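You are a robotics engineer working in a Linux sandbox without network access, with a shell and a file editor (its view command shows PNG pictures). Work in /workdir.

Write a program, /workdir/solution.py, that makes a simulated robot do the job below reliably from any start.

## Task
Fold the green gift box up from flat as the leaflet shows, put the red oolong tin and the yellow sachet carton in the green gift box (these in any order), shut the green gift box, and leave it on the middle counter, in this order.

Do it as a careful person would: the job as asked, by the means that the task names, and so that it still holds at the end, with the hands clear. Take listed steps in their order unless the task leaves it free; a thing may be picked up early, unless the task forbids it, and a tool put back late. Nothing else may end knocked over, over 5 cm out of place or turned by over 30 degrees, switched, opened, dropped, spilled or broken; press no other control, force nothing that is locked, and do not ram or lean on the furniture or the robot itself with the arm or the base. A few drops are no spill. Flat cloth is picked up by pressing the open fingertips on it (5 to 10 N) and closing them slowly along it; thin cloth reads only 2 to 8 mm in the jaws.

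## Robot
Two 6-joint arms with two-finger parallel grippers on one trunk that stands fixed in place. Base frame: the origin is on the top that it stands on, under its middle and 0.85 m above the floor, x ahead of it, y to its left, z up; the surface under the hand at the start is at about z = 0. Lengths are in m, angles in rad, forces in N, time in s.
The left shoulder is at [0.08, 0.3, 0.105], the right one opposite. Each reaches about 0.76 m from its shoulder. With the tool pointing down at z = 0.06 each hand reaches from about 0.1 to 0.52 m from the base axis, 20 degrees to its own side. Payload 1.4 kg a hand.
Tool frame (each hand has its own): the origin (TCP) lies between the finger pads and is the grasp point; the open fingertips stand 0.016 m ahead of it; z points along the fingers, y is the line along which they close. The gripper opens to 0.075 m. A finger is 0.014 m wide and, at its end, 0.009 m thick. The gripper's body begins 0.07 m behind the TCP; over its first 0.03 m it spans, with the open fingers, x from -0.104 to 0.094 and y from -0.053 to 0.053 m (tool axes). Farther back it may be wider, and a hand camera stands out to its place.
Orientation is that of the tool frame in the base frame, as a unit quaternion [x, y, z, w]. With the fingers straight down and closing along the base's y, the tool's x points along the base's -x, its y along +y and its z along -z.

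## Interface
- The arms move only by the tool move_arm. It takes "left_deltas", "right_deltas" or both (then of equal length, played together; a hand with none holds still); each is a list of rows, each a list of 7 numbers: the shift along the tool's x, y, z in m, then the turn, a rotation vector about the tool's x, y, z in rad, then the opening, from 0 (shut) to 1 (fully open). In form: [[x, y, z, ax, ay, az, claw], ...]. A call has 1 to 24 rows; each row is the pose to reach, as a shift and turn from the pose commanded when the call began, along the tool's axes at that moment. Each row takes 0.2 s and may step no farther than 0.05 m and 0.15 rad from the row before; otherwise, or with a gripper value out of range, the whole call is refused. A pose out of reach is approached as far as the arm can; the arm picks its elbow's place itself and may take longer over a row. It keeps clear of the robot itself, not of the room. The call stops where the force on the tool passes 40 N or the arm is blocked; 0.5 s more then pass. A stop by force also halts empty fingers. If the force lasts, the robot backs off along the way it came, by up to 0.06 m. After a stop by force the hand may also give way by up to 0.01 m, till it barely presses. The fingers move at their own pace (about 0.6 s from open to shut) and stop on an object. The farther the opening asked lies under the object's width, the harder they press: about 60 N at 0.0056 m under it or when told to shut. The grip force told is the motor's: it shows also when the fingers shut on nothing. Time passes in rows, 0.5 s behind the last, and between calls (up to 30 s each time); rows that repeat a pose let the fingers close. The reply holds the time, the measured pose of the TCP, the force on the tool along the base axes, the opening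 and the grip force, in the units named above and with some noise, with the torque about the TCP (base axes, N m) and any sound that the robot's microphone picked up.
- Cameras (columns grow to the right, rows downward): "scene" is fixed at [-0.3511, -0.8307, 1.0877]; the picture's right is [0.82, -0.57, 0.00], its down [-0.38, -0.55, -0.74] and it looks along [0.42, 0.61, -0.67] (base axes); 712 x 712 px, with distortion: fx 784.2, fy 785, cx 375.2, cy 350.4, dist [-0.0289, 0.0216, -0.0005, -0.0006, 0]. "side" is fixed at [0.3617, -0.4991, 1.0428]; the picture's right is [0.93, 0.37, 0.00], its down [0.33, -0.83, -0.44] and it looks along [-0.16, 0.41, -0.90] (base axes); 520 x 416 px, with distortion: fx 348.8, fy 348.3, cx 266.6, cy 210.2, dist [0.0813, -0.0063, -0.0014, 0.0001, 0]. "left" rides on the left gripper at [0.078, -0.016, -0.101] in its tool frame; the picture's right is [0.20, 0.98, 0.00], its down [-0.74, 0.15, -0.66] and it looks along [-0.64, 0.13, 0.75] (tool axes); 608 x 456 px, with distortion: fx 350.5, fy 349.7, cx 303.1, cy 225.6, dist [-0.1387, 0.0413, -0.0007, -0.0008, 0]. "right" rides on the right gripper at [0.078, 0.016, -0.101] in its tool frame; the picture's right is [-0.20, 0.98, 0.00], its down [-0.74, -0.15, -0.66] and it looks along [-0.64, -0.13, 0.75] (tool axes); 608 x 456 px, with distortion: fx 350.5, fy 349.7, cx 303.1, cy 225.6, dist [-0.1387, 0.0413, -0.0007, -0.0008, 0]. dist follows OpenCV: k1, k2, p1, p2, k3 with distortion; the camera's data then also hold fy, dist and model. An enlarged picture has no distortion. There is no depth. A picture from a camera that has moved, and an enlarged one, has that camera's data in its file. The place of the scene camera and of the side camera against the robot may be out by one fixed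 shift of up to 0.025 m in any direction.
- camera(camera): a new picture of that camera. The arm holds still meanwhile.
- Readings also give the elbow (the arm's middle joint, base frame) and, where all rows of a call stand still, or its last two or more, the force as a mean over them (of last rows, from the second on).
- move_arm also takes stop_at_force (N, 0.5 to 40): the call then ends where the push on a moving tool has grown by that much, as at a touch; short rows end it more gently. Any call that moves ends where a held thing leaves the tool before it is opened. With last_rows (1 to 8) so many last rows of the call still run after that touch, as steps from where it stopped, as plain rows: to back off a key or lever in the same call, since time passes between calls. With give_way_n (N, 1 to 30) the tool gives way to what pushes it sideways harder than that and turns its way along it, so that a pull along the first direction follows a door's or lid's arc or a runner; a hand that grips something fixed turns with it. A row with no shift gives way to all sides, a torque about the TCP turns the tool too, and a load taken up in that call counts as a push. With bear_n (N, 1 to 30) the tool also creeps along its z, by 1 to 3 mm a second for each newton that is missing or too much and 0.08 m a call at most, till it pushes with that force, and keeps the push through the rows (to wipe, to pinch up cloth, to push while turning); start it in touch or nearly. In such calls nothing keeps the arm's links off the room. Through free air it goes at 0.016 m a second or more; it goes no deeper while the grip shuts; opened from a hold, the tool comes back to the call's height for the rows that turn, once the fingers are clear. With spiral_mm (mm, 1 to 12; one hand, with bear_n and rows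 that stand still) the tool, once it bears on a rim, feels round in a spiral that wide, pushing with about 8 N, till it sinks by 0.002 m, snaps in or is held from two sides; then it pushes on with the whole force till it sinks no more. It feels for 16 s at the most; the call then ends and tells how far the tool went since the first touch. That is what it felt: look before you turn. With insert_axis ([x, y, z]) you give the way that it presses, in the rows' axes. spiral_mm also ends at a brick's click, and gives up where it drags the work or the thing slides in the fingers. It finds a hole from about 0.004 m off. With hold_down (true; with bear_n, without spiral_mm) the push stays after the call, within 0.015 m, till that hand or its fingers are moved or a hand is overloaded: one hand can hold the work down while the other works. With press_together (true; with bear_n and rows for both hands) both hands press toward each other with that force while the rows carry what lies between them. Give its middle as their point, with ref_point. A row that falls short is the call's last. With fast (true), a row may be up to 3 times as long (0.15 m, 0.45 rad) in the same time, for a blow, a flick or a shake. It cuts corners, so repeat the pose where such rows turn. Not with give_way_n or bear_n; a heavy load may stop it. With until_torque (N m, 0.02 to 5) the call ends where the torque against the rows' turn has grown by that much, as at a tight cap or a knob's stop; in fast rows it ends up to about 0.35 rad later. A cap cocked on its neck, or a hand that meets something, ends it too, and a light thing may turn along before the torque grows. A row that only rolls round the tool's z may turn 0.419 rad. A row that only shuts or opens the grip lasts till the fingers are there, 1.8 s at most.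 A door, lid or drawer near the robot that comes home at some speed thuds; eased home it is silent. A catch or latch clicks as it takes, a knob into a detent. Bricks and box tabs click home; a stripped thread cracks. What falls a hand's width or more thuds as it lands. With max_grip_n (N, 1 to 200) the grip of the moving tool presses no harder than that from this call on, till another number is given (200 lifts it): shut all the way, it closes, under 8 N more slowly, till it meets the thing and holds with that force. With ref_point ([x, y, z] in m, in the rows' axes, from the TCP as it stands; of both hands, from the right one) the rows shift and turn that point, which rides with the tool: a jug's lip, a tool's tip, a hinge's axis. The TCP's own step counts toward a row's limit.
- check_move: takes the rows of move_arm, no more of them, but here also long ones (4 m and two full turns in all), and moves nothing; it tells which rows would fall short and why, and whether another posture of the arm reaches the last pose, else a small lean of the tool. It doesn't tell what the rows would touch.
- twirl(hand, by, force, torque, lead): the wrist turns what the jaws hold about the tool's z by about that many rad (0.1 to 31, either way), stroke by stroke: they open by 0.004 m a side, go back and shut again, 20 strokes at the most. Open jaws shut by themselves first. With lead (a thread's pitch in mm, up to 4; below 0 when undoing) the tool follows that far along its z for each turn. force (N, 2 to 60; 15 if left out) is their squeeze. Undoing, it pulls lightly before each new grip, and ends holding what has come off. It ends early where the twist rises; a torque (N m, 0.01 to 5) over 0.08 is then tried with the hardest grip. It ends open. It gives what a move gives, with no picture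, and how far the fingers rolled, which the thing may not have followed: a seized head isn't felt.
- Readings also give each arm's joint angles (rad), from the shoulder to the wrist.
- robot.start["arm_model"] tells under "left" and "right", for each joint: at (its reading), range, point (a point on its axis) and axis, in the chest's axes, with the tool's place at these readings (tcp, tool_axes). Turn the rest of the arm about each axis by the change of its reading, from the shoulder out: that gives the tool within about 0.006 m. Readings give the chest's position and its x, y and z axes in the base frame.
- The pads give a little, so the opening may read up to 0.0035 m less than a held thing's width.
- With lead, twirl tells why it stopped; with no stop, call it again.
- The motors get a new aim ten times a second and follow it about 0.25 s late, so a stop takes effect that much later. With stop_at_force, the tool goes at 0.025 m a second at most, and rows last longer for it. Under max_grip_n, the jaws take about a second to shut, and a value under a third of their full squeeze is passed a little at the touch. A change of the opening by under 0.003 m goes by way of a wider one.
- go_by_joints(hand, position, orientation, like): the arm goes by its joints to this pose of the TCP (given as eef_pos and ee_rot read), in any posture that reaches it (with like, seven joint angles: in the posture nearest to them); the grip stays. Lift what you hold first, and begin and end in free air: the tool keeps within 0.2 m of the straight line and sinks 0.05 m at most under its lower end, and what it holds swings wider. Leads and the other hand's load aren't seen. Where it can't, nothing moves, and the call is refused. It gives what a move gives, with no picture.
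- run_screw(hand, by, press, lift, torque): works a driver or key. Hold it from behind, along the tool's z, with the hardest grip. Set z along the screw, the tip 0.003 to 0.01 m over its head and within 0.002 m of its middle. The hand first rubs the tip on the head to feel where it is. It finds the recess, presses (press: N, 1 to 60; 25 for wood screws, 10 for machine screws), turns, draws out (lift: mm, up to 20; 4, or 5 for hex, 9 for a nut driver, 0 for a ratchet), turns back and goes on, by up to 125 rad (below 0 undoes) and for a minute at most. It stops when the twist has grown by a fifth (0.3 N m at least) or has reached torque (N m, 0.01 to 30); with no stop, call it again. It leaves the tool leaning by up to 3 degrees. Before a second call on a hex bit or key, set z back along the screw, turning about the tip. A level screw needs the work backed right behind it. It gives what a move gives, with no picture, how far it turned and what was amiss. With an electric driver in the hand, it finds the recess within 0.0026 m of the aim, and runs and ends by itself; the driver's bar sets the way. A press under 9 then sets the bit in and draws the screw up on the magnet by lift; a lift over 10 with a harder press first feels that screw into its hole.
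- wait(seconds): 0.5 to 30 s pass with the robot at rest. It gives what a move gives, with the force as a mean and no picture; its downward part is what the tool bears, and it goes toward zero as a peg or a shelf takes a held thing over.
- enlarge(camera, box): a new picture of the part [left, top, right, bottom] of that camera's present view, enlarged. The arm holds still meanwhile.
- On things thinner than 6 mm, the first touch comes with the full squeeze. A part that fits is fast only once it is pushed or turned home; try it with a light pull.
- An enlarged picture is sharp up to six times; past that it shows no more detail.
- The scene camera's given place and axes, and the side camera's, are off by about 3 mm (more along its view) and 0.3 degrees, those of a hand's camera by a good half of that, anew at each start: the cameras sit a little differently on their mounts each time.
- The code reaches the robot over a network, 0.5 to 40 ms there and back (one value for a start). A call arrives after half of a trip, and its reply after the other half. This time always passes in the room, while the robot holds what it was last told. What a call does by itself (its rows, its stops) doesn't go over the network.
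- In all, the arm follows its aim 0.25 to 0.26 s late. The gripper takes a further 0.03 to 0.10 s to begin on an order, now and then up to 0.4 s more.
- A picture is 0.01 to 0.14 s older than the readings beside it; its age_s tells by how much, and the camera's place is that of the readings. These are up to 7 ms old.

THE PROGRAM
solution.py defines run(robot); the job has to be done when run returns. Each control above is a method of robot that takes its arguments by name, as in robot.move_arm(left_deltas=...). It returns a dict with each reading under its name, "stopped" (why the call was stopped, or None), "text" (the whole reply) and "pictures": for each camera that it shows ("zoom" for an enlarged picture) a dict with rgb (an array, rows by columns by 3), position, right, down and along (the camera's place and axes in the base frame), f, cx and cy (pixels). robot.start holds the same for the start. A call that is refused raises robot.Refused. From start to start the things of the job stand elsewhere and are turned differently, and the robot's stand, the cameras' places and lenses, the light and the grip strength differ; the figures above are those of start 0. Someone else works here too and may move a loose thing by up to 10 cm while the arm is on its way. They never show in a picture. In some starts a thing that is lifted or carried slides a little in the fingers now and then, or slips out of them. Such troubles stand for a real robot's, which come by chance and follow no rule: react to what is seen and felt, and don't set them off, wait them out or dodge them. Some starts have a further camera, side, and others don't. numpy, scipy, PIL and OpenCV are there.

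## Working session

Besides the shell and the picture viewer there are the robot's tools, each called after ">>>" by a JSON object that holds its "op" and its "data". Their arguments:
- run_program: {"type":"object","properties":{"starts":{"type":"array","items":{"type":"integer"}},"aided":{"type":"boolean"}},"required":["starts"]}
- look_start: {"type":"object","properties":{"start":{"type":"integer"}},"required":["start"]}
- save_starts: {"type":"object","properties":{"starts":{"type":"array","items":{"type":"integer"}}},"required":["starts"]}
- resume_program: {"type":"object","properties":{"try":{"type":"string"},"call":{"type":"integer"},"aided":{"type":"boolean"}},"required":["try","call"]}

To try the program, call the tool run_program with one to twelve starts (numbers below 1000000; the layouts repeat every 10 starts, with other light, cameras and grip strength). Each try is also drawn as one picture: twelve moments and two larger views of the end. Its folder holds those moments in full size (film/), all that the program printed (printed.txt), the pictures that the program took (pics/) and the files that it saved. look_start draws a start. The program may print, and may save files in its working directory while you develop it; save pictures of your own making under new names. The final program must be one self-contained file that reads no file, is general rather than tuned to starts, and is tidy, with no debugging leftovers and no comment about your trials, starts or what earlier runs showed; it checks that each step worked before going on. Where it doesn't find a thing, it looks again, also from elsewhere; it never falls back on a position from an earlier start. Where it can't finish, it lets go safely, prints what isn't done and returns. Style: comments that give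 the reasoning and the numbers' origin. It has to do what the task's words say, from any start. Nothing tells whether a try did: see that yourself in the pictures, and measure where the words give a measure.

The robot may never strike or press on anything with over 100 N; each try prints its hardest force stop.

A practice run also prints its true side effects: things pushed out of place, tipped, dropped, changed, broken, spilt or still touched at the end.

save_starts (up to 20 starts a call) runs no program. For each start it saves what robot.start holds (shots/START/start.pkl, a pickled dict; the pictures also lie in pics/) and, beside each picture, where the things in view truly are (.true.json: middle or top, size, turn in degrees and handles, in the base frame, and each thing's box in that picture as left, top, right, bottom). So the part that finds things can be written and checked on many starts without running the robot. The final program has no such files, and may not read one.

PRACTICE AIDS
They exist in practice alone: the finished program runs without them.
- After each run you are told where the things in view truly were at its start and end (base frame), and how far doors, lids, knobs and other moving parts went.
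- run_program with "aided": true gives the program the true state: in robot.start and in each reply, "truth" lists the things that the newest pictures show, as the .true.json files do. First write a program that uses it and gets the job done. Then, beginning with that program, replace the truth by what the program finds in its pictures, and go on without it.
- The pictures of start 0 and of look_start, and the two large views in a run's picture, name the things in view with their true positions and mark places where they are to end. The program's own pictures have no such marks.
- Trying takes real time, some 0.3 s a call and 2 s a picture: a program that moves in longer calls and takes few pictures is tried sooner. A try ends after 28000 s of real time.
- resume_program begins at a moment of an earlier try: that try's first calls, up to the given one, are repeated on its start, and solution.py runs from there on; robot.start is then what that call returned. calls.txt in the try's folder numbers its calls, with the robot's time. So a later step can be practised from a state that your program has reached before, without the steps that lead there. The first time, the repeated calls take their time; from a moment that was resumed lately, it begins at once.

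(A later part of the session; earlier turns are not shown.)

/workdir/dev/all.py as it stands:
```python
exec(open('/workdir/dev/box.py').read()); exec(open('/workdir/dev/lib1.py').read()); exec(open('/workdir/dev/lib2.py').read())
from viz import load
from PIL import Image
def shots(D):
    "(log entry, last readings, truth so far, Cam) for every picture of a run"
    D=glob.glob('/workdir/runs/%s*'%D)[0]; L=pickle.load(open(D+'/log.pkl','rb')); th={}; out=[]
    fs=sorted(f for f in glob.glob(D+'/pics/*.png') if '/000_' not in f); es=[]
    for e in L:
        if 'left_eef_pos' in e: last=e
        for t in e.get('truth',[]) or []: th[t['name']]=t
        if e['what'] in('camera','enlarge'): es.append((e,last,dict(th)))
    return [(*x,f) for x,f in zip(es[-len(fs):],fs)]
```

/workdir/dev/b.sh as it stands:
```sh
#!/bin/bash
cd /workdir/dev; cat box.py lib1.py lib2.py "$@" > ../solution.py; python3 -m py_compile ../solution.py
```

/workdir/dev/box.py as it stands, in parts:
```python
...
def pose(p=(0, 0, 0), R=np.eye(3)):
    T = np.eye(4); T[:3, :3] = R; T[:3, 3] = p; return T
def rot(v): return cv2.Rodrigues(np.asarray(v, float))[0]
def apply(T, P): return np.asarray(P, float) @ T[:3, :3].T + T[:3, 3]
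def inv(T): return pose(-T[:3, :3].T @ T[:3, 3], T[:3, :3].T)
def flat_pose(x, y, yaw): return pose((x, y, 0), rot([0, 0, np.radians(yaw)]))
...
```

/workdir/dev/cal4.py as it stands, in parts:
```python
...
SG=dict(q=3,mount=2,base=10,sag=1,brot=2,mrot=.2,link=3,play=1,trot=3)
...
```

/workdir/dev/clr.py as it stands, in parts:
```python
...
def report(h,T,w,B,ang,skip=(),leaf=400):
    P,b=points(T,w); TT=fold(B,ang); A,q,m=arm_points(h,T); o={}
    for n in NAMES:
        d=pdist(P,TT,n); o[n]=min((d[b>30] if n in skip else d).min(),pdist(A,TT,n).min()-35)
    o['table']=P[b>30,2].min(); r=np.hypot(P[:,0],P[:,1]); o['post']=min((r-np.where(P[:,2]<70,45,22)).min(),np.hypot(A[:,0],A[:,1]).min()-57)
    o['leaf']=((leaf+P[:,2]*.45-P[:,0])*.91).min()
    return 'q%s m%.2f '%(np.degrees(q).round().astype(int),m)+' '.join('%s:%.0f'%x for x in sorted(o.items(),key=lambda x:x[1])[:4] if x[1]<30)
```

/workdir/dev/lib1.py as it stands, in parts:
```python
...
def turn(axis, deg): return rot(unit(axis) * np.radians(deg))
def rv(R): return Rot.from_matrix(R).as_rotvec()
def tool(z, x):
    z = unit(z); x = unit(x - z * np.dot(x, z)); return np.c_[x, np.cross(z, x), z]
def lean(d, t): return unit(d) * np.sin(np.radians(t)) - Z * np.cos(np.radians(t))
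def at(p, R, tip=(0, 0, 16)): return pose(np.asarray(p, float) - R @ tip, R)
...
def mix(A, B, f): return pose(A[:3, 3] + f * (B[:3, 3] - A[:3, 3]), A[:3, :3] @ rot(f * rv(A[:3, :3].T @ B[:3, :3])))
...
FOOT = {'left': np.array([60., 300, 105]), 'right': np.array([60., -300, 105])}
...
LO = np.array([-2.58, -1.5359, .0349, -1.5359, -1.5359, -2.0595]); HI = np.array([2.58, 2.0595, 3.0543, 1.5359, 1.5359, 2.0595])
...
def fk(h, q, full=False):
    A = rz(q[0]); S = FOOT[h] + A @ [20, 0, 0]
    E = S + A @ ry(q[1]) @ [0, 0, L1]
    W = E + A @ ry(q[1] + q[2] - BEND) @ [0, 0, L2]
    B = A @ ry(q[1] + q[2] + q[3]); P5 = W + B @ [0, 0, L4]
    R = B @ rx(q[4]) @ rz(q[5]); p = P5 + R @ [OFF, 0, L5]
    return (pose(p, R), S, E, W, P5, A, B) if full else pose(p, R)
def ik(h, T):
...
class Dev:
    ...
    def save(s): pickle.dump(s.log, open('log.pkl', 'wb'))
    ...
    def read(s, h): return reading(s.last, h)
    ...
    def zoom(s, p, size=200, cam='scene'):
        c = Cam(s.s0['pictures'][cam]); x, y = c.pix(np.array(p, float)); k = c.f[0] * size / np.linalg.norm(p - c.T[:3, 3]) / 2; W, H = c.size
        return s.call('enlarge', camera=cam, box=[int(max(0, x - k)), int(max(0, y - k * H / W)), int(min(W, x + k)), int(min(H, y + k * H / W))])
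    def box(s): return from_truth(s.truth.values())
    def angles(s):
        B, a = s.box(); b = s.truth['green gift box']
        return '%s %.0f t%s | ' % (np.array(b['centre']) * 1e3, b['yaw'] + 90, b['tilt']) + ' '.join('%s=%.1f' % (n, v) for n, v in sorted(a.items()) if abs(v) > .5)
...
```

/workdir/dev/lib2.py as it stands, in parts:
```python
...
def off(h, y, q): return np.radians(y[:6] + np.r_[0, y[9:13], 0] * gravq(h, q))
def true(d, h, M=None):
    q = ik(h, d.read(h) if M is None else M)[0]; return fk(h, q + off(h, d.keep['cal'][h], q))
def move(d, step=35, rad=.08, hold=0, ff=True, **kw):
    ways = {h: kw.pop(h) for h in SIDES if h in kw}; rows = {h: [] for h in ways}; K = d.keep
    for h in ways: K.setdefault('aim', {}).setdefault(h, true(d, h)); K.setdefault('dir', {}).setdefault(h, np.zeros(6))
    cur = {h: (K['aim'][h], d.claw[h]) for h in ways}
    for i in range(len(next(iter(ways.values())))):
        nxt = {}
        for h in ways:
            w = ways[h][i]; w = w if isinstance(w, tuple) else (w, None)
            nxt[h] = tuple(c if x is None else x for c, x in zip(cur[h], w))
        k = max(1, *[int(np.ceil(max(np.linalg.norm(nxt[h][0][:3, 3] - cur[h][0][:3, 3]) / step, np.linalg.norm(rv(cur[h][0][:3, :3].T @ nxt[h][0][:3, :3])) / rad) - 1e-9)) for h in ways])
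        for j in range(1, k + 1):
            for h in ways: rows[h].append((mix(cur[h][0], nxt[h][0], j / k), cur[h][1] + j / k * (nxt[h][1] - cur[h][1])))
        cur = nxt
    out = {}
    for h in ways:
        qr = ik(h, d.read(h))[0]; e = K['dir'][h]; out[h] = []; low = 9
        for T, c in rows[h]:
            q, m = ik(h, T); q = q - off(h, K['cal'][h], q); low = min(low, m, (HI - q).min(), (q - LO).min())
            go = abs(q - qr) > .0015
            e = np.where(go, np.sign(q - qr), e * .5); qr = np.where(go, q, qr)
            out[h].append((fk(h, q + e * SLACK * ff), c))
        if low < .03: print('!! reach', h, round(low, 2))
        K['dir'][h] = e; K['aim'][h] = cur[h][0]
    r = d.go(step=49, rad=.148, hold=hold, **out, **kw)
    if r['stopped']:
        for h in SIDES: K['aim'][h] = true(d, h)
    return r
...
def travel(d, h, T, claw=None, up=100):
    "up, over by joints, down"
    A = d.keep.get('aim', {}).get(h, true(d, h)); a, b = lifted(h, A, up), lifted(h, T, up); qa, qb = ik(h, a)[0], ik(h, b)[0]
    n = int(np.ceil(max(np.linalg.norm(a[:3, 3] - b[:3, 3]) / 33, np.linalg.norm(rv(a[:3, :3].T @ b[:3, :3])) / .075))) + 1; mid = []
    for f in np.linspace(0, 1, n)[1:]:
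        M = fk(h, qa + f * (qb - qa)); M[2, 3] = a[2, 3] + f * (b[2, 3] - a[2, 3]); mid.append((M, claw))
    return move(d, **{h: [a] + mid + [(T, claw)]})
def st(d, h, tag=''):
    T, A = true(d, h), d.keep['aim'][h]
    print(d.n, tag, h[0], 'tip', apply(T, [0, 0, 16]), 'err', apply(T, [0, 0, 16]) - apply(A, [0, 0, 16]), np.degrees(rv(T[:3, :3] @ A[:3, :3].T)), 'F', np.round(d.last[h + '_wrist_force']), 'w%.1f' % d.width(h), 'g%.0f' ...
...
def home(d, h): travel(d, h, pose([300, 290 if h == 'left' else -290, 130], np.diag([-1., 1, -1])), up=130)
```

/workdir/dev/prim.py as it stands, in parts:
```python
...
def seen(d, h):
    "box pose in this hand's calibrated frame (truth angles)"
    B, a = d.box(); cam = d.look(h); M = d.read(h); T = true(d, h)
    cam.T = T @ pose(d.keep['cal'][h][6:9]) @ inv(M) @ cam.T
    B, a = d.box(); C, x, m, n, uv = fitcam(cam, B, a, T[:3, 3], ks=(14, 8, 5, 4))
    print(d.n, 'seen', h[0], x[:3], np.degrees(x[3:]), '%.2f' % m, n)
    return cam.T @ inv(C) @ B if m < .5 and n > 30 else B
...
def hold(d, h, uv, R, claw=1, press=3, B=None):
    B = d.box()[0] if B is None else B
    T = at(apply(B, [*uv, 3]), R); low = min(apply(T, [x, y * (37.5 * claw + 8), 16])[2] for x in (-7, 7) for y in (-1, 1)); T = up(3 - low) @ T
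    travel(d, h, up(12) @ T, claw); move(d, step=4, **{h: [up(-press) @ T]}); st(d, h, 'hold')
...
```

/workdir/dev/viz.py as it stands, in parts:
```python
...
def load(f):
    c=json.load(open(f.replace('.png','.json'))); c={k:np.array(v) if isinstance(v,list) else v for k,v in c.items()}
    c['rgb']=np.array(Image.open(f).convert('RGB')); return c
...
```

View /workdir/start0/pics/000_scene.png

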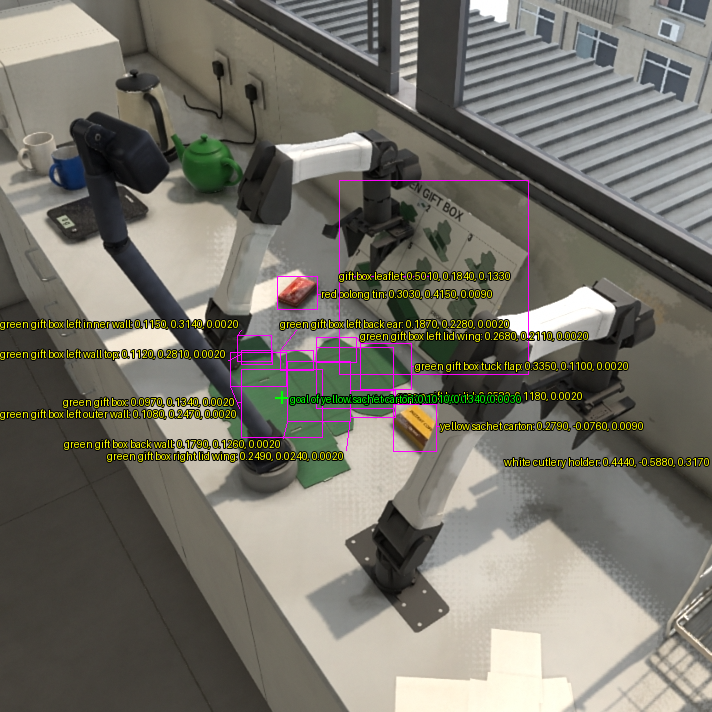

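View /workdir/start0/pics/000_left.png

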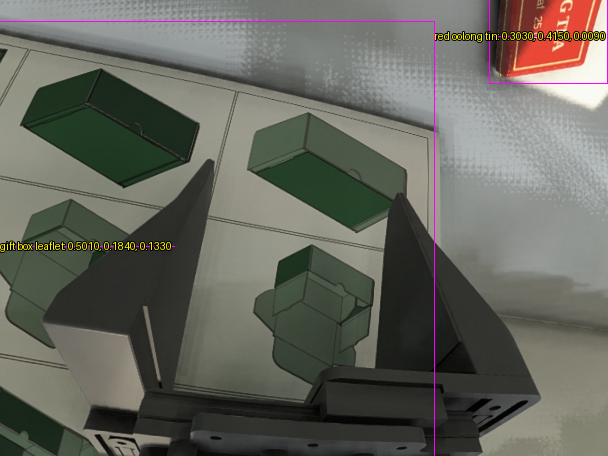

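```bash
cd /workdir; cat dev/cal2.py | head -20; ls -la /tmp/cal.pkl; cat dev/e6.py; python3 - <<'E'
import pickle
for s in range(10):
    import json,glob
    t={x['name']:x for x in (lambda j:j if isinstance(j,list) else j.get('things',j))(json.load(open('/workdir/shots/%d/pics/000_scene.true.json'%s)))}
    print(s,[(k[:9],[round(c*1e3) for c in t[k]['centre'][:2]],round(t[k]['yaw'])) for k in ('green gift box','red oolong tin','yellow sachet carton','gift box leaflet') if k in t], [k for k in t if not k.startswith('green gift') and k not in ('red oolong tin','yellow sachet carton','gift box leaflet')])
print(t['green gift box'],t['green gift box lid'],t['green gift box back wall'])
E
```

```text
from all import *
from scipy.optimize import least_squares
np.set_printoptions(precision=2,suppress=True,linewidth=200)
out=pickle.load(open('/tmp/cal.pkl','rb'))
def mk(r):
    c=Cam.__new__(Cam); c.f,c.c,c.k=r['f'],r['c'],r['k']; return c
def info(r):
    c=mk(r); T=r['C']@inv(r['cam'])@r['M']; piv=T[:3,3]
    f=lambda x:np.sum(c.pix(r['P'],pose(piv-rot(x[3:])@piv+x[:3],rot(x[3:]))@r['C'])*r['nn'],1)
    J=np.array([(f(e*1e-3)-f(e*0))/1e-3 for e in np.eye(6)]).T
    cov=np.linalg.inv(J.T@J/1.5**2+1e-6*np.eye(6))+np.diag([.5]*3+[.003]*3)**2
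    return T,np.linalg.cholesky(np.linalg.inv(cov)).T
blocks={'q':6,'mount':3,'mrot':3,'sag':4,'sag2':4,'base':3,'brot':3,'scale':6,'play':4,'sinq':6,'cosq':6}
def model(h,q,M,y):
    g=gravq(h,q); G=lambda k:y.get(k,np.zeros(blocks[k]))
    dq=G('q')+np.r_[0,G('sag'),0]*g+G('scale')*q+np.r_[0,G('play'),0]*np.tanh(g/.15)+G('sinq')*np.sin(q)+G('cosq')*np.cos(q)
    P=fk(h,q+np.radians(dq))@pose(G('mount'),rot(np.radians(G('mrot'))))
    R=rot(np.radians(G('brot'))); return pose(FOOT[h]-R@FOOT[h]+G('base'),R)@P
import sys
for keys in (['q','mount'],['q','mount','sag'],['q','mount','sag','play'],['q','mount','sag','scale'],['q','mount','sag','brot','base'],['q','mount','sag','mrot'],['q','mount','sag','sinq','cosq']):
-rw-r--r-- 1 agent agent 1674655 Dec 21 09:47 /tmp/cal.pkl
def run(robot):
    d = resume(robot, '014', 11); h = 'left'
    try:
        B, a = d.box(); c, ax, out = HINGE['tuck']; ax = B[:3, :3] @ ax; out = B[:3, :3] @ out
        T0 = d.keep['aim'][h]
        for grip, press in ((10, 2), (20, 4)):
            move(d, step=4, left=[up(-press) @ T0]); st(d, h, 'down')
            move(d, max_grip_n=grip, left=[(None, 0)]); st(d, h, 'shut'); move(d, left=[(None, 0)], hold=2); st(d, h, 'shut')
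            piv = apply(T0, [0, -43 * np.sign(T0[:3, 1] @ out), 16])
            for f in (1, 2, 3, 5, 8, 12, 20):
                move(d, rad=.02, left=[up(-press) @ about(piv, ax, f) @ T0]); st(d, h, f); zoomh(d); print(d.angles())
                if d.width(h) < 60: break
            move(d, left=[(up(15) @ d.keep['aim'][h], 1)]); move(d, left=[up(15) @ T0])
            B1 = d.box()[0]; T0 = B1 @ inv(B) @ T0; B = B1; move(d, left=[up(15) @ T0])
    finally:
        d.save()
def zoomh(d): d.call('enlarge', camera='left', box=[320, 140, 440, 230])
0 [('green gif', [97, 134], -96), ('red oolon', [303, 415], 27), ('yellow sa', [279, -76], -88), ('gift box ', [501, 184], -90)] ['middle counter', 'white cutlery holder']
1 [('green gif', [147, 45], -122), ('red oolon', [187, 395], -172), ('yellow sa', [318, -242], 147)] ['middle counter']
2 [('green gif', [115, 104], -89), ('red oolon', [262, 338], 163), ('yellow sa', [218, -121], -13), ('gift box ', [498, 100], -90)] ['middle counter']
3 [('green gif', [133, 41], -84), ('red oolon', [328, 323], -174), ('yellow sa', [315, -208], -25), ('gift box ', [498, 119], -90)] ['middle counter']
4 [('green gif', [108, 108], -92), ('red oolon', [233, 341], 123), ('yellow sa', [248, -98], -125), ('gift box ', [502, 128], -90)] ['middle counter']
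5 [('green gif', [139, 29], -93), ('red oolon', [270, 369], 16), ('yellow sa', [250, -222], -67), ('gift box ', [502, 92], -90)] ['middle counter']
6 [('green gif', [122, 132], -77), ('red oolon', [328, 458], 105), ('yellow sa', [387, -88], 106)] ['middle counter', 'white cutlery holder', 'folded tissue']
7 [('green gif', [96, 127], -88), ('red oolon', [297, 433], -178), ('yellow sa', [194, -140], -164)] ['middle counter', 'white cutlery holder', 'folded tissue']
8 [('green gif', [64, 150], -80), ('red oolon', [260, 398], 19), ('yellow sa', [242, -176], 88), ('gift box ', [451, 119], -91)] ['middle counter']
9 [('green gif', [133, 69], -102), ('red oolon', [289, 321], 114), ('yellow sa', [372, -156], 23), ('gift box ', [504, 117], -90)] ['middle counter']
{'name': 'green gift box', 'centre': [0.133, 0.069, 0.002], 'size': [0.166, 0.103, 0.003], 'yaw': -102.0, 'tilt': 0, 'foot_top_z': [0.0, 0.003], 'box': [287, 373, 359, 430]} {'name': 'green gift box lid', 'centre': [0.292, 0.035, 0.002], 'moves': 'turns', 'axis': [-0.2, -0.98, 0.0], 'pivot': [0.243, 0.046, 0.002], 'now': -0.0, 'shut_open': [90.0, 0.0], 'box': [341, 350, 417, 398]} {'name': 'green gift box back wall', 'centre': [0.213, 0.052, 0.002], 'moves': 'turns', 'axis': [-0.2, -0.98, 0.0], 'pivot': [0.183, 0.058, 0.002], 'now': -0.0, 'shut_open': [90.0, 0.0], 'box': [316, 364, 382, 411]}
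```

```bash
cd /workdir/dev; cp /tmp/cal.pkl caldata.pkl; cat > cal5.py <<'E'
exec(open('cal4.py').read().split('print(np.array')[0])
keys=['q','mount','sag','base','brot']; SG=dict(q=[1,1,1,3,3,3],mount=[1.5]*3,base=[12,6,4],sag=[.05,.05,.3,.3],brot=[.3,.5]); MU=dict(q=[0,0,.7,0,0,0],mount=[-1.4,.6,-1.3],base=[0,0,0],sag=[.07,.05,.7,.7],brot=[-.1,-.6])
res={}
for name,good in arms:
    A=np.array([np.hstack([r['F'][k] for k in keys]) for r in good]); W=np.array([r['W'] for r in good]); e=np.array([r['e'] for r in good])
    sg=np.concatenate([SG[k] for k in keys]); mu=np.concatenate([MU[k] for k in keys]); w=np.ones(len(good))
    for it in range(4):
        x=np.linalg.lstsq(np.r_[np.vstack(W@A*w[:,None,None]),np.diag(1/sg)],np.r_[((W@e[...,None])[...,0]*w[:,None]).ravel(),mu/sg],rcond=None)[0]
        o=A@x-e; c=np.sum((W@o[...,None])**2,(1,2)); w=1/np.sqrt(1+c/12)
    h=good[0]['h']
    def rs(y,raw=False):
        o=[]
        for r in good:
            T=real(h,y,r['qq'])@pose(y[6:9]); o.append(np.r_[T[:3,3]-r['T'][:3,3],rv(T[:3,:3]@r['T'][:3,:3].T)])
        o=np.array(o)
        return o if raw else np.r_[((W@o[...,None])[...,0]*w[:,None]).ravel(),(y-mu)/sg]
    x=least_squares(rs,x).x
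    print(name,len(good),1.48*np.median(abs(rs(x,1)),0)*[1,1,1,57,57,57],x.round(1))
    res.setdefault(int(name[0]),{})[h]=x
pickle.dump(res,open('cal.pkl','wb'))
E
python3 - <<'E'
s=open('lib2.py').read()
s=s.replace('''def true(d, h, M=None):
    q = ik(h, d.read(h) if M is None else M)[0]; return fk(h, q + off(h, d.keep['cal'][h], q))''','''def stand(h, y): R = rot(np.radians([*y[16:18], 0])); return pose(FOOT[h] - R @ FOOT[h] + y[13:16], R)
def real(h, y, q): return stand(h, y) @ fk(h, q + off(h, y, q))
def true(d, h, M=None): return real(h, d.keep['cal'][h], ik(h, d.read(h) if M is None else M)[0])''')
s=s.replace("q, m = ik(h, T); q = q - off(h, K['cal'][h], q); low = min(low, m, (HI - q).min(), (q - LO).min())","q, m = ik(h, inv(stand(h, K['cal'][h])) @ T); q = q - off(h, K['cal'][h], q); low = min(low, m + .1, (HI - q).min(), (q - LO).min())")
open('lib2.py','w').write(s)
E
sed -i 's#/tmp/cal.pkl#caldata.pkl#' cal2.py; python3 cal5.py; cat e5.py
```

```text
3l 24 [0.8  0.69 0.67 0.22 0.17 0.21] [-0.3 -0.3  1.  -2.5 -1.1 -0.8  1.1  0.9 -3.7  0.1  0.   0.8  0.9 -7.4 -1.9  2.7 -0.  -0.7]
3r 23 [0.77 0.45 0.45 0.23 0.18 0.12] [ -0.6  -0.    1.1  -4.   -1.9   2.4  -2.7   0.2  -1.6   0.1   0.1   0.8   0.6 -11.8  -0.7   1.5  -0.2  -1.2]
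5l 22 [0.89 0.84 0.72 0.42 0.26 0.19] [ -0.6  -0.1   1.1  -5.5  -1.   -1.9  -1.4   1.4   0.3   0.1   0.1   0.7   0.5 -18.1   0.7   5.3  -0.1  -0.8]
5r 21 [0.97 1.31 1.25 0.35 0.42 0.14] [ 0.2 -0.6  1.2  1.1 -0.1 -3.  -3.1  0.8  0.7  0.   0.1  0.6  0.7  8.   1.8 -0.1  0.1 -0.2]
9l 21 [0.81 0.64 0.52 0.24 0.22 0.12] [ 0.5  0.1  1.   1.6  2.7  0.3 -1.5 -0.5 -1.7  0.1  0.   0.5  0.9 10.1  4.8 -1.3 -0.1 -1.1]
9r 24 [0.47 0.87 0.31 0.23 0.14 0.15] [ -0.3  -0.1   0.6  -3.   -1.1   1.3  -1.1   0.8  -1.2   0.    0.    0.7   0.7 -10.8  -0.6  -0.1  -0.3  -1. ]
def run(robot):
    d = Dev(robot); B, _ = d.box(); rng = np.random.default_rng(int(B[0, 3])); d.keep['cal'] = {h: np.zeros(13) for h in SIDES}
    try:
        c = apply(B, [70, 0, 0])
        for h, sg in (('left', 1), ('right', -1)):
            Ts = []
            while len(Ts) < 24:
                p = np.array([rng.uniform(130, 360), rng.uniform(-200, 280), rng.uniform(35, 190)])
                a, b = rng.uniform(0, 6.28, 2); R = tool(lean([np.cos(a), np.sin(a), 0], rng.uniform(0, 65)), np.array([np.cos(b), np.sin(b), 0]))
                T = at(p, R); q, m = ik(h, T)
                pts = apply(T, [[95, 0, -100], [-100, 40, -70], [-100, -40, -70], [-44, 0, -220], [0, 45, 16], [0, -45, 16]])
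                if m < .08 or pts[:, 2].min() < 35 or (pts[:, 0] - .4 * pts[:, 2]).max() > 345 or np.hypot(pts[:, 0], pts[:, 1]).min() < 130 or (pts[:, 1] * sg).min() < -170: continue
                if np.hypot(*(pts - FOOT[h])[:, :2].T).min() < 130: continue
                eye = apply(T, [78, 0, -101]); ax = R @ [-.64, 0, .75]; hit = eye - ax * eye[2] / ax[2]
                if ax[2] > -.45 or np.linalg.norm(hit - c) > 150: continue
                Ts.append((q[5], T))
            for _, T in sorted(Ts, key=lambda x: x[0]):
                travel(d, h, T, up=130); d.look(h)
            home(d, h)
    finally:
        d.save()
```

```bash
cd /workdir/dev
cat > e8.py <<'E'
def begin(robot):
    d = Dev(robot); B, _ = d.box(); d.keep['start'] = n = {41: 3, 29: 5, 69: 9}[round(B[1, 3])]
    d.keep['cal'] = pickle.load(open('/workdir/dev/cal.pkl', 'rb'))[n]; return d
def run(robot):
    d = begin(robot)
    try:
        B = d.box()[0]; U, V = B[:3, 0], B[:3, 1]
        hold(d, 'right', (10, -10), tool(lean(V, 20), -V), claw=.8, press=4)
        h = 'left'; R = tool(lean(-V, 2), V); tip = [-7, 0, 16]
        R = tool(lean(-V, 2), -U); tip = [0, -8 * np.sign(R[:, 1] @ V), 16]
        R = tool(lean(-V + U, 3), U * -1); 
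        R = tool(lean(-V, 2), V); tip = [-7, 0, 16]
        R = tool(lean(V, 2), -U) ; tip = [0, -8 * np.sign(R[:, 1] @ V), 16]
    finally:
        d.save()
E
cat > t.py <<'E'
from clr import *
for s,(x,y,a) in {0:(97,134,-6),1:(147,45,-32),3:(133,41,6),5:(139,29,-3),6:(122,132,13),8:(64,150,10),9:(133,69,-12)}.items():
    B=flat_pose(x,y,a); U,V=B[:3,0],B[:3,1]
    for h,sv in (('left',1),('right',-1)):
      for nm,xx in (('cam in',-V*sv),('cam front',-U),('cam back',U)):
        T=at(apply(B,[222,75*sv,0]),tool(-Z,xx))
        print(s,h,nm,report(h,T,0,B,{},skip=NAMES,leaf=355 if s==8 else 403))
E
python3 t.py
```

```text
0 left cam in q[-15   7 123  50   0 -99] m0.34 
0 left cam front q[-21  18 110  53   0 -15] m0.61 leaf:9
0 left cam back q[-26   0 130  50   0 160] m-0.73 leaf:26
0 right cam in q[ 50  28  95  57   0 146] m-0.49 
0 right cam front q[48 41 73 66  0 54] m0.39 leaf:23
0 right cam back q[  59   31   90   59    0 -115] m0.05 
1 left cam in q[-39  39  77  64   0 -97] m0.37 leaf:-23
1 left cam front q[-43  53  52  75   0 -11] m0.23 leaf:-40
1 left cam back q[-46  31  89  59   0 166] m-0.84 leaf:-18
1 right cam in q[ 31   0 130  50   0 153] m-0.61 
1 right cam front q[ 27  13 116  51   0  59] m0.64 
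1 right cam back q[  43    6  124   50    0 -105] m0.23 
3 left cam in q[ -23   12  116   51    0 -119] m-0.01 
3 left cam front q[-25  24 100  56   0 -31] m0.57 leaf:-10
3 left cam back q[-34  10 119  51   0 140] m-0.38 leaf:8
3 right cam in q[ 39  30  91  58   0 123] m-0.08 leaf:22
3 right cam front q[40 44 68 68  0 34] m0.36 leaf:-24
3 right cam back q[  48   28   94   58    0 -138] m-0.35 leaf:-6
5 left cam in q[ -28   21  105   54    0 -115] m0.05 leaf:24
5 left cam front q[-31  33  87  60   0 -28] m0.49 leaf:-26
5 left cam back q[-38  18 109  53   0 145] m-0.47 leaf:-8
5 right cam in q[ 34  22 103  55   0 127] m-0.16 
5 right cam front q[35 35 83 62  0 38] m0.46 leaf:-19
5 right cam back q[  44   22  104   54    0 -133] m-0.26 leaf:-1
6 left cam in q[  -1    1  129   50    0 -104] m0.25 
6 left cam front q[ -7  13 116  51   0 -20] m0.64 leaf:10
6 left cam back q[-14  -5 135  50   0 153] m-0.61 leaf:29
6 right cam in q[ 50  51  56  73   0 127] m-0.16 leaf:18
6 right cam front q[51 74 14 93  0 38] m-0.86 leaf:-21
6 right cam back q[  58   49   59   72    0 -135] m-0.30 leaf:-2
8 left cam in q[  2 -10 139  51   0 -98] m0.34 
8 left cam front q[ -7   2 128  50   0 -17] m0.67 leaf:14
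8 left cam back q[-15 -17 145  53   0 155] m-0.64 
8 right cam in q[ 57  42  72  66   0 137] m-0.33 
8 right cam front q[57 63 33 84  0 47] m0.07 leaf:-9
8 right cam back q[  65   43   70   67    0 -125] m-0.13 leaf:9
9 left cam in q[ -27   22  103   55    0 -105] m0.23 leaf:10
9 left cam front q[-31  34  86  60   0 -19] m0.48 leaf:-30
9 left cam back q[-37  17 111  53   0 155] m-0.65 leaf:-11
9 right cam in q[ 38  19 108  53   0 140] m-0.38 
9 right cam front q[37 31 90 59  0 49] m0.50 leaf:-2
9 right cam back q[  48   21  105   54    0 -120] m-0.03 leaf:17
```

```bash
cd /workdir/dev; cat >> prim.py <<'E'
def begin(robot):
    d = Dev(robot); B, _ = d.box(); d.keep['start'] = n = {41: 3, 29: 5, 69: 9}[round(B[1, 3])]
    d.keep['cal'] = pickle.load(open('/workdir/dev/cal.pkl', 'rb'))[n]; return d
def corner(R, w, *dirs):
    "tip corner (tool frame) farthest along the sum of dirs"
    C = np.array([[x, y * (w / 2 + 8), 16] for x in (-7, 7) for y in (-1, 1)]); return C[np.argmax(C @ R.T @ sum(dirs))]
def watch(d, p=(150, 0, 30), size=330):
    d.zoom(apply(d.box()[0], p), size); print('   ', d.angles())
E
cat > e8.py <<'E'
def run(robot):
    d = begin(robot)
    try:
        B = d.box()[0]; U, V = B[:3, 0], B[:3, 1]
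        hold(d, 'right', (10, -30), tool(lean(V, 20), -V), claw=.8, press=4)
        h = 'left'; R = turn(U, 2) @ tool(lean(U, 18), -U); tip = corner(R, 0, -Z, -V)
        travel(d, h, at(apply(B, [226, 76, 25]), R, tip), 0); st(d, h); B = seen(d, h)
        pre = 12 if d.keep['start'] == 3 else 8
        P = lambda th, v, z=0: at(apply(B, [51.4 + 172 * np.cos(np.radians(th)), v, z + 172 * np.sin(np.radians(th))]), R, tip)
        move(d, step=4, left=[P(0, 72, -.5)]); st(d, h, 'down'); move(d, step=4, left=[P(0, 67 - pre, -.5)]); st(d, h, 'pre'); st(d, 'right')
        t0 = 0
        for th in (2, 5, 10, 20, 35, 50):
            move(d, step=6, left=[P(t, 67 - pre) for t in np.linspace(t0, th, 4)[1:]]); st(d, h, th); watch(d); t0 = th
        move(d, left=[P(50, 100)]); watch(d)
    finally:
        d.save()
E
./b.sh prim.py e8.py
```

```text
(no output)
```

>>> {"op": "run_program", "data": {"starts": [3,5], "aided": true}}

```text
start 3: the program ran to its end; ended at 23 s after 21 calls; force stops 0; side effects: gift box is still touched; picture: runs/019_start3/film.png
truly, at the start (base frame, m): green gift box middle [0.133, 0.041, 0.002], turned -84.0 degrees; red oolong tin middle [0.328, 0.323, 0.009], turned -174.0 degrees; green gift box inside top [0.137, 0.041, 0.003], turned -84.0 degrees; yellow sachet carton middle [0.315, -0.208, 0.009], turned -25.0 degrees; middle counter top [0.23, 0.02, 0.0], turned -90.0 degrees; gift box leaflet middle [0.498, 0.119, 0.133], turned -90.0 degrees; green gift box left lid wing middle [0.284, 0.152, 0.002], turned to 0.0 degrees (shut 90.0, open 0.0); green gift box tuck flap middle [0.371, 0.067, 0.002], turned to -0.0 degrees (shut 90.0, open 0.0); green gift box left back ear middle [0.202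, 0.152, 0.002], turned to 0.0 degrees (shut 90.0, open 0.0); green gift box lid middle [0.294, 0.059, 0.002], turned to -0.0 degrees (shut 90.0, open 0.0); green gift box right lid wing middle [0.305, -0.035, 0.002], turned to 0.0 degrees (shut 90.0, open 0.0); green gift box right inner wall middle [0.153, -0.139, 0.002], turned to -0.0 degrees (shut 90.0, open 0.0); green gift box left inner wall middle [0.113, 0.221, 0.002], turned to -0.0 degrees (shut 90.0, open 0.0); green gift box right back ear middle [0.224, -0.052, 0.002], turned to 0.0 degrees (shut 90.0, open 0.0); green gift box left wall top middle [0.117, 0.188, 0.002], turned to -0.0 degrees (shut 90.0, open 0.0); green gift box back wall middle [0.215, 0.05, 0.002], turned to -0.0 degrees (shut 90.0, open 0.0)
truly, at the end (base frame, m): green gift box middle [0.133, 0.041, 0.002], turned -84.0 degrees; red oolong tin middle [0.328, 0.323, 0.009], turned -174.0 degrees; green gift box inside top [0.137, 0.041, 0.003], turned -84.0 degrees; yellow sachet carton middle [0.315, -0.208, 0.009], turned -25.0 degrees; middle counter top [0.23, 0.02, 0.0], turned -90.0 degrees; green gift box back wall middle [0.215, 0.05, 0.002], turned to 0.3 degrees (shut 90.0, open 0.0); green gift box right outer wall middle [0.145, -0.072, 0.002], turned to 0.0 degrees (shut 90.0, open 0.0); green gift box front wall middle [0.052, 0.032, 0.002], turned to 0.0 degrees (shut 90.0, open 0.0); green gift box right back ear middle [0.224, -0.052, 0.002], turned to 0.0 degrees (shut 90.0, open 0.0); green gift box left lid wing middle [0.284, 0.152, 0.002], turned to -0.0 degrees (shut 90.0, open 0.0); green gift box right front ear middle [0.064, -0.07, 0.002], turned to 0.0 degrees (shut 90.0, open 0.0); green gift box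 right wall top middle [0.149, -0.106, 0.002], turned to -0.0 degrees (shut 90.0, open 0.0); green gift box lid middle [0.294, 0.059, 0.002], turned to 0.0 degrees (shut 90.0, open 0.0); green gift box tuck flap middle [0.371, 0.067, 0.002], turned to -1.1 degrees (shut 90.0, open 0.0); green gift box left outer wall middle [0.121, 0.154, 0.002], turned to 0.0 degrees (shut 90.0, open 0.0); green gift box right inner wall middle [0.153, -0.139, 0.002], turned to -0.0 degrees (shut 90.0, open 0.0)
truly, parts that move: green gift box left lid wing turns from 90 (shut) to 0 (open) degrees: 0 at the start, 0 to 0 on the way, -0 at the end; green gift box tuck flap turns from 90 (shut) to 0 (open) degrees: -0 at the start, -1.1 to -0 on the way, -1.1 at the end; green gift box left back ear turns from 90 (shut) to 0 (open) degrees: 0 at the start, 0 to 0 on the way, 0 at the end; green gift box lid turns from 90 (shut) to 0 (open) degrees: -0 at the start, -0 to -0 on the way, 0 at the end; green gift box right lid wing turns from 90 (shut) to 0 (open) degrees: 0 at the start, 0 to 0 on the way, 0 at the end; green gift box right inner wall turns from 90 (shut) to 0 (open) degrees: -0 at the start, -0 to -0 on the way, -0 at the end; green gift box left inner wall turns from 90 (shut) to 0 (open) degrees: -0 at the start, -0 to -0 on the way, -0 at the end; green gift box right back ear turns from 90 (shut) to 0 (open) degrees: 0 at the start, 0 to 0 on the way, 0 at the end
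3 hold r tip [146.4  12.    2.3] err [ 0.3 -0.2  1. ] [ 0.1  0.1 -0.5] F [ 0. -2. 13.] w60.2 g0
4  l tip [350.  149.3  26.2] err [-5.6  0.5 -1.3] [ 0.2  0.6 -0.5] F [-1.  1.  2.] w0.1 g37
5 seen l [-0.  -1.1 -0.5] [ 0.3 -0.5  0. ] 0.12 74
6 down l tip [353.7 143.1   2.3] err [ 0.6 -2.3 -0.2] [-0.3 -0.2 -0.3] F [-0.  0.  2.] w0.1 g37
7 pre l tip [352.  138.8   3.6] err [-2.8 10.3  1.1] [ 3.1  0.1 -0.4] F [-4.  8. -1.] w0.1 g37
7  r tip [146.2  12.2   2.2] err [0.1 0.  0.8] [ 0.1  0.1 -0.5] F [-1. -2. 15.] w60.2 g0
8 2 l tip [350.8 136.8   9.4] err [-4.   8.3  0.4] [ 1.8  0.8 -0.1] F [ 1. -0. -4.] w0.1 g37
    [133.  41.   2.] 6 t0 | tuck=-1.1
10 5 l tip [350.5 128.8  18.9] err [-3.9  0.3  0.9] [ 0.3  0.7 -0.5] F [ 0.  1. -4.] w0.1 g37
    [133.  41.   2.] 6 t0 | tuck=-1.1
12 10 l tip [349.6 128.   33.5] err [-2.9 -0.4  0.6] [ 0.4  0.8 -0.1] F [ 0.  1. -3.] w0.1 g37
    [133.  41.   2.] 6 t0 | tuck=-1.1
14 20 l tip [341.8 126.4  61.8] err [-3.3 -1.4 -0.2] [ 0.2  0.8 -0.4] F [ 0.  1. -4.] w0.1 g36
    [133.  41.   2.] 6 t0 | tuck=-1.1
NOTE 16 left hand out of reach, approached as far as the arm can: row 8 (row 8: the arm would meet the other arm; short by 0.007 m and 0.0 rad)
16 35 l tip [327.3 125.5  92.1] err [ 2.4 -0.3 -9.9] [ 0.3  0.8 -0.1] F [ 2.  0. -2.] w0.1 g37
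    [133.  41.   2.] 6 t0 | tuck=-1.1
NOTE 18 left hand out of reach, approached as far as the arm can: row 1 (row 1: the arm would meet the other arm; short by 0.02 m and 0.017 rad)
18 50 l tip [327.3 125.5  92.2] err [ 32.3   2.6 -43.2] [ 0.3  0.8 -0.1] F [ 2.  1. -2.] w0.1 g36
    [133.  41.   2.] 6 t0 | tuck=-1.1
NOTE 20 left hand out of reach, approached as far as the arm can: row 1 (row 1: the arm would meet the other arm; short by 0.031 m and 0.0 rad)
    [133.  41.   2.] 6 t0 | tuck=-1.1

start 5: the program ran to its end; ended at 24 s after 20 calls; force stops 0; side effects: gift box is still touched; picture: runs/019_start5/film.png
truly, at the start (base frame, m): green gift box middle [0.139, 0.029, 0.002], turned -93.0 degrees; red oolong tin middle [0.27, 0.369, 0.009], turned 16.0 degrees; green gift box inside top [0.143, 0.029, 0.003], turned -93.0 degrees; yellow sachet carton middle [0.25, -0.222, 0.009], turned -67.0 degrees; middle counter top [0.23, 0.02, 0.0], turned -90.0 degrees; gift box leaflet middle [0.502, 0.092, 0.133], turned -90.0 degrees; green gift box left lid wing middle [0.307, 0.114, 0.002], turned to 0.0 degrees (shut 90.0, open 0.0); green gift box left back ear middle [0.225, 0.127, 0.002], turned to 0.0 degrees (shut 90.0, open 0.0); green gift box right lid wing middle [0.296, -0.074, 0.002], turned to 0.0 degrees (shut 90.0, open 0.0); green gift box left inner wall middle [0.149, 0.21, 0.002], turned to -0.0 degrees (shut 90.0, open 0.0); green gift box left wall top middle [0.147, 0.177, 0.002], turned to -0.0 degrees (shut 90.0, open 0.0); green gift box tuck flap middle [0.377, 0.016, 0.002], turned to -0.0 degrees (shut 90.0, open 0.0); green gift box right back ear middle [0.213, -0.078, 0.002], turned to 0.0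 degrees (shut 90.0, open 0.0); green gift box lid middle [0.301, 0.02, 0.002], turned to -0.0 degrees (shut 90.0, open 0.0); green gift box left outer wall middle [0.145, 0.143, 0.002], turned to -0.0 degrees (shut 90.0, open 0.0); green gift box right inner wall middle [0.128, -0.151, 0.002], turned to -0.0 degrees (shut 90.0, open 0.0)
truly, at the end (base frame, m): green gift box middle [0.139, 0.03, 0.002], turned -94.0 degrees; red oolong tin middle [0.27, 0.369, 0.009], turned 16.0 degrees; green gift box inside top [0.143, 0.029, 0.003], turned -94.0 degrees; yellow sachet carton middle [0.25, -0.222, 0.009], turned -67.0 degrees; middle counter top [0.23, 0.02, 0.0], turned -90.0 degrees; green gift box back wall middle [0.221, 0.025, 0.002], turned to 0.3 degrees (shut 90.0, open 0.0); green gift box right outer wall middle [0.132, -0.084, 0.002], turned to 0.0 degrees (shut 90.0, open 0.0); green gift box right back ear middle [0.213, -0.078, 0.002], turned to 0.0 degrees (shut 90.0, open 0.0); green gift box front wall middle [0.058, 0.035, 0.002], turned to 0.0 degrees (shut 90.0, open 0.0); green gift box right front ear middle [0.052, -0.068, 0.002], turned to 0.0 degrees (shut 90.0, open 0.0); green gift box right wall top middle [0.13, -0.118, 0.002], turned to -0.0 degrees (shut 90.0, open 0.0); green gift box left outer wall middle [0.146, 0.143, 0.002], turned to 0.0 degrees (shut 90.0, open 0.0); green gift box left lid wing middle [0.307, 0.114, 0.002], turned to -0.0 degrees (shut 90.0, open 0.0); green gift box right inner wall middle [0.128, -0.151, 0.002], turned to -0.0 degrees (shut 90.0, open 0.0); green gift box left back ear middle [0.226, 0.127, 0.002], turned to 0.0 degrees (shut 90.0, open 0.0); green gift box lid middle [0.301, 0.02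, 0.002], turned to 0.0 degrees (shut 90.0, open 0.0)
truly, parts that move: green gift box left lid wing turns from 90 (shut) to 0 (open) degrees: 0 at the start, 0 to 0 on the way, -0 at the end; green gift box left back ear turns from 90 (shut) to 0 (open) degrees: 0 at the start, 0 to 0 on the way, 0 at the end; green gift box right lid wing turns from 90 (shut) to 0 (open) degrees: 0 at the start, 0 to 0 on the way, 0 at the end; green gift box left inner wall turns from 90 (shut) to 0 (open) degrees: -0 at the start, -0 to -0 on the way, -0 at the end; green gift box left wall top turns from 90 (shut) to 0 (open) degrees: -0 at the start, -0 to -0 on the way, -0 at the end; green gift box tuck flap turns from 90 (shut) to 0 (open) degrees: -0 at the start, -1.3 to -0 on the way, -1.3 at the end; green gift box right back ear turns from 90 (shut) to 0 (open) degrees: 0 at the start, 0 to 0 on the way, 0 at the end; green gift box lid turns from 90 (shut) to 0 (open) degrees: -0 at the start, -0 to -0 on the way, 0 at the end
2 hold r tip [147.5  -0.6   2.1] err [0.  0.8 0.7] [-0.   0.1 -0.1] F [-0. -0.  9.] w59.8 g0
3  l tip [371.8 100.1  25.4] err [-4.  -0.6 -2.1] [-0.   0.6 -0.6] F [-0. -0.  2.] w0.0 g45
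4 seen l [-2.7  1.2  0.4] [ 0.7 -1.1  0.6] 0.15 74
5 down l tip [374.   91.4   1.8] err [-0.7 -3.7  0.1] [-0.4 -0.4 -0.2] F [2. 0. 6.] w0.0 g45
6 pre l tip [372.8  88.7   3.3] err [-1.1  6.7  1.5] [ 1.8 -0.1 -0.4] F [-3.  7.  2.] w0.0 g45
6  r tip [147.6  -0.5   2. ] err [0.2 1.  0.6] [ 0.1  0.  -0.2] F [-1. -2. 10.] w59.8 g0
7 2 l tip [373.   86.2   8. ] err [-1.   4.1 -0.4] [ 1.4  0.3 -0.4] F [ 0.  0. -3.] w0.0 g45
    [139.  30.   2.] -4 t0 | tuck=-1.3
9 5 l tip [373.   84.8  16.7] err [-0.6  2.5 -0.7] [ 0.5  0.3 -0.2] F [-0.  0. -3.] w0.0 g46
    [139.  30.   2.] -4 t0 | tuck=-1.3
11 10 l tip [370.7  85.   31.3] err [-1.2  2.4 -1. ] [ 0.4  0.2 -0.1] F [ 0.  0. -2.] w0.0 g45
    [139.  30.   2.] -4 t0 | tuck=-1.3
13 20 l tip [362.2  83.6  60.7] err [-2.5  0.1 -0.7] [ 0.5  0.3 -0.3] F [ 2.  0. -3.] w0.0 g45
    [139.  30.   2.] -4 t0 | tuck=-1.3
15 35 l tip [341.9  85.8 100.7] err [-2.9  0.5 -0.9] [ 0.3  0.5 -0.2] F [ 0.  0. -3.] w0.0 g46
    [139.  30.   2.] -4 t0 | tuck=-1.3
17 50 l tip [330.3  90.1 137.2] err [15.1  2.5  1.9] [ 1.4 -3.4 -0.3] F [ 8.  3. -5.] w0.0 g45
    [139.  30.   2.] -4 t0 | tuck=-1.3
    [139.  30.   2.] -4 t0 | tuck=-1.3
```

```bash
cd /workdir; cut -c1-220 runs/011_start1/printed.txt | head -60; ls runs/011_start1 runs/011_start1/pics; cat dev/e4.py | head -30
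```

```text
4  r t5.3 cmd [131.1  19.6  24. ] err [-1.7 -1.3  0. ] rot [0.2 0.4 0. ] F [-1.2 -3.3 10.2] w0.1 
1
right_finger_force: 39.2
right_joint angles: [1.337, 0.429, 0.0, 1.707, 1.004, 1.564, 0.113]
right_elbow: [0.0885, -0.1735, 0.3436]
right joints allow a turn about the tool's z of: [1.92, -2.269]
chest position: [-0.0, 0.0001, 0.1049]
chest axes: [[1.0, 0.0, 0.0], [0.0, 1.0, 0.0], [0.0, 0.0, 1.0]]
11 table l t11.9 cmd [285.3 219.2  13. ] err [-0.4  0.6  3. ] rot [-0.3  0.2 -0. ] F [ 0.8 -0.1 10.1] w0.2 
tip z 0.050878907519903704
13 pre l t13.3 cmd [275.2 203.1  15.1] err [ 7.3 11.5  1.7] rot [ 3.1 -1.7 -1.9] F [5.4 3.8 2.8] w0.2 
13  r t13.3 cmd [131.1  19.6  24. ] err [-1.3 -1.4 -0.1] rot [0.2 0.4 0. ] F [-0.3  0.6 11.6] w0.1 
15 1 l t14.1 cmd [275.2 203.   18.2] err [ 7.2 11.2 -0.4] rot [ 3.2 -1.8 -1.6] F [ 0.5  4.9 -2.6] w0.2 
 [0.147, 0.045, 0.002]
17 3 l t14.9 cmd [275.2 202.9  22.6] err [ 7.5 10.8 -0.1] rot [ 3.2 -1.6 -1.5] F [ 3.4  4.  -3.6] w0.2 
liw=0.8 low=1.4 lwt=0.9 [0.147, 0.045, 0.002]
19 6 l t15.9 cmd [274.9 202.5  29.2] err [ 7.2 11.4 -0.7] rot [ 3.1 -1.8 -1.2] F [ 3.1  3.7 -3.2] w0.2 
liw=1.9 low=2.9 lwt=2.2 [0.147, 0.045, 0.002]
21 10 l t16.9 cmd [274.2 201.4  37.9] err [ 7.3 11.2 -1.3] rot [ 3.1 -1.8 -1.4] F [ 2.6  4.6 -3.3] w0.2 
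liw=4.1 low=4.4 lwt=4.5 [0.147, 0.044, 0.002]
23 20 l t18.5 cmd [271.2 196.6  59.1] err [ 6.9 10.2 -1. ] rot [ 2.7 -2.  -1.1] F [ 2.9  2.6 -1.7] w0.2 
liw=9.1 low=9.5 lwt=9.8 [0.146, 0.043, 0.002]
25 30 l t20.1 cmd [266.3 188.7  79.1] err [ 6.9  8.9 -0.4] rot [ 2.2 -1.6 -1.1] F [ 1.8  3.3 -2.2] w0.2 
liw=13.1 low=16.2 lwt=14.1 [0.146, 0.043, 0.002]
27 45 l t22.1 cmd [255.7 171.8 105.1] err [ 5.   6.7 -1.8] rot [ 1.7 -1.2 -1.1] F [ 2.4  3.  -1.7] w0.2 
liw=14.5 low=24.4 lwt=27.3 [0.146, 0.043, 0.002]
29 60 l t24.1 cmd [241.9 149.6 125.2] err [ 2.8  0.1 -0.7] rot [-0.2 -0.7 -0.6] F [-3.1  3.5 -2.7] w0.2 
liw=-1.6 low=4.6 lwt=6.3 [0.146, 0.043, 0.002]
30  r t24.1 cmd [131.1  19.6  24. ] err [-1.7 -2.3 -0.1] rot [-0.1  0.3  0. ] F [ 0.2 -1.6 11.5] w0.1 
runs/011_start1:
calls.txt
film
film.png
log.pkl
pics
printed.txt
solution.py

runs/011_start1/pics:
014_left.json
014_left.png
016_zoom.json
016_zoom.png
018_zoom.json
018_zoom.png
020_zoom.json
020_zoom.png
023_zoom.json
023_zoom.png
025_zoom.json
025_zoom.png
027_zoom.json
027_zoom.png
029_zoom.json
029_zoom.png
032_zoom.json
032_zoom.png
034_zoom.json
034_zoom.png
def run(robot):
    d = Dev(robot)
    try:
        b = d.truth['B']; a = b['yaw'] + 90; B = Rz(a); o = np.array(b['centre']); o[2] = 0
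        W = lambda u, v, z=0: o + B @ np.array([u, v, z]) * MM
        U, V = B[:, 0], B[:, 1]
        Rh = tool(lean([.4, 1, 0], 28), -np.array([.4, 1, 0])); H = lambda *x: (W(*x) - Rh @ [0, 0, .016], Rh, 0)
        d.joints('right', *H(20, -55, 100)[:2]); d.go(right=[H(20, -55, 10)], hold=2)
        d.go(right=[(d.p['right'],)], hold=5, bear_n=10, hold_down=True); d.show('right')
        R = tool(-Z, -U); tip = np.array([0, -np.sign(R[:, 1] @ V) * .008, .016])
        def P(u, v, z, t=0):
            R = tool(lean(-V, t), -U); return (W(u, v, z) - R @ tip, R, 0)
        d.joints('left', *P(25, 215, 60)[:2])
        d.go(left=[P(25, 213, 20), P(25, 213, 7)], hold=2); touch(d, 'left', 'table', .0015, .002)
        def rep(tag):
            d.zoom(W(0, 100, 40), .25, 'side'); print(d.n, tag, d.angles(), d.truth['B']['centre'], [l for l in d.last['text'].split('\n') if 'sound' in l or 'click' in l])
        d.go(left=[P(25, 194, -1)], step=.005)
        d.go(left=[P(25, 194, 5), P(25, 191, 25), P(25, 180, 50), P(25, 160, 72), P(25, 135, 85), P(25, 110, 90)], step=.008); rep('lift')
        d.go(left=[P(25, 215, 90), P(15, 200, 15, 20)]); rep('free')
        d.go(left=[P(15, 140, 15, 20), P(15, 100, 35, 25), P(15, 85, 45, 25)], step=.015); rep('push90')
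        d.go(left=[P(15, 130, 45, 25)]); rep('free')
        d.call('wait', seconds=20); rep('20s')
        d.go(left=[P(15, 66, 45, 25)], step=.015); rep('push110')
        d.go(left=[P(15, 130, 45, 25)]); rep('free')
        d.call('wait', seconds=20); rep('20s')
    finally:
        d.save()
```

```bash
cd /workdir/dev; cat > e9.py <<'E'
def run(robot):
    d = begin(robot); rng = np.random.default_rng(d.keep['start']); data = []
    def rnd(h, c, r, lo):
        while 1:
            a, b = rng.uniform(0, 6.28, 2); R = tool(lean([np.cos(a), np.sin(a), 0], rng.uniform(0, 60)), np.array([np.cos(b), np.sin(b), 0]))
            T = at(c + rng.uniform(-1, 1, 3) * r, R)
            if ik(h, T)[1] > .15 and apply(T, [[95, 0, -100], [-100, 40, -70], [-100, -40, -70], [-44, 0, -220]])[:, 2].min() > lo: return T
    try:
        for k in range(6):
            while 1:
                A = rnd('right', np.array([250, -40, 80]), [30, 20, 30], 50)
                P = apply(A, [[95, 0, -100], [-100, 40, -70], [-100, -40, -70], [-44, 0, -220]])
                if (P[:, 0] - .4 * P[:, 2]).max() < 350 and P[:, 1].max() < 110: break
            travel(d, 'right', A, claw=float(k % 2), up=130); A = d.read('right'); C = d.cmd['left']
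            for i in range(45):
                while 1:
                    T = rnd('left', A[:3, 3] + [0, -30, 0], [70, 30, 50], 0); S = pose([0, 300, 0]) @ T
                    if min(ik('left', mix(S, T, f))[1] for f in np.linspace(0, 1, 8)) > .05 and min(ik('left', mix(C, S, f))[1] for f in np.linspace(.1, 1, 8)) > .02: break
                rows = [[*map(float, (inv(C) @ U)[:3, 3] / 1e3), *map(float, rv((inv(C) @ U)[:3, :3])), 1.] for U in (S, T)]
                try: t = robot.check_move(left_deltas=rows)['text']
                except robot.Refused as e: t = 'REF ' + str(e)
                data.append((A, k % 2, S, T, t))
                if k == 0 and i < 3: print(t[:400])
        # against the post
        home(d, 'right')
        for i in range(80):
            while 1:
                T = rnd('left', np.array([20, 40, 60]), [40, 40, 50], 0); S = pose([200, 130, 0]) @ T
                if min(ik('left', mix(S, T, f))[1] for f in np.linspace(0, 1, 8)) > .05 and min(ik('left', mix(C, S, f))[1] for f in np.linspace(.1, 1, 8)) > .02: break
            rows = [[*map(float, (inv(C) @ U)[:3, 3] / 1e3), *map(float, rv((inv(C) @ U)[:3, :3])), 1.] for U in (S, T)]
            try: t = robot.check_move(left_deltas=rows)['text']
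            except robot.Refused as e: t = 'REF ' + str(e)
            data.append((None, 0, S, T, t))
            if i < 2: print(t[:400])
    finally:
        pickle.dump(data, open('self.pkl', 'wb'))
E
./b.sh prim.py e9.py
```

```text
(no output)
```

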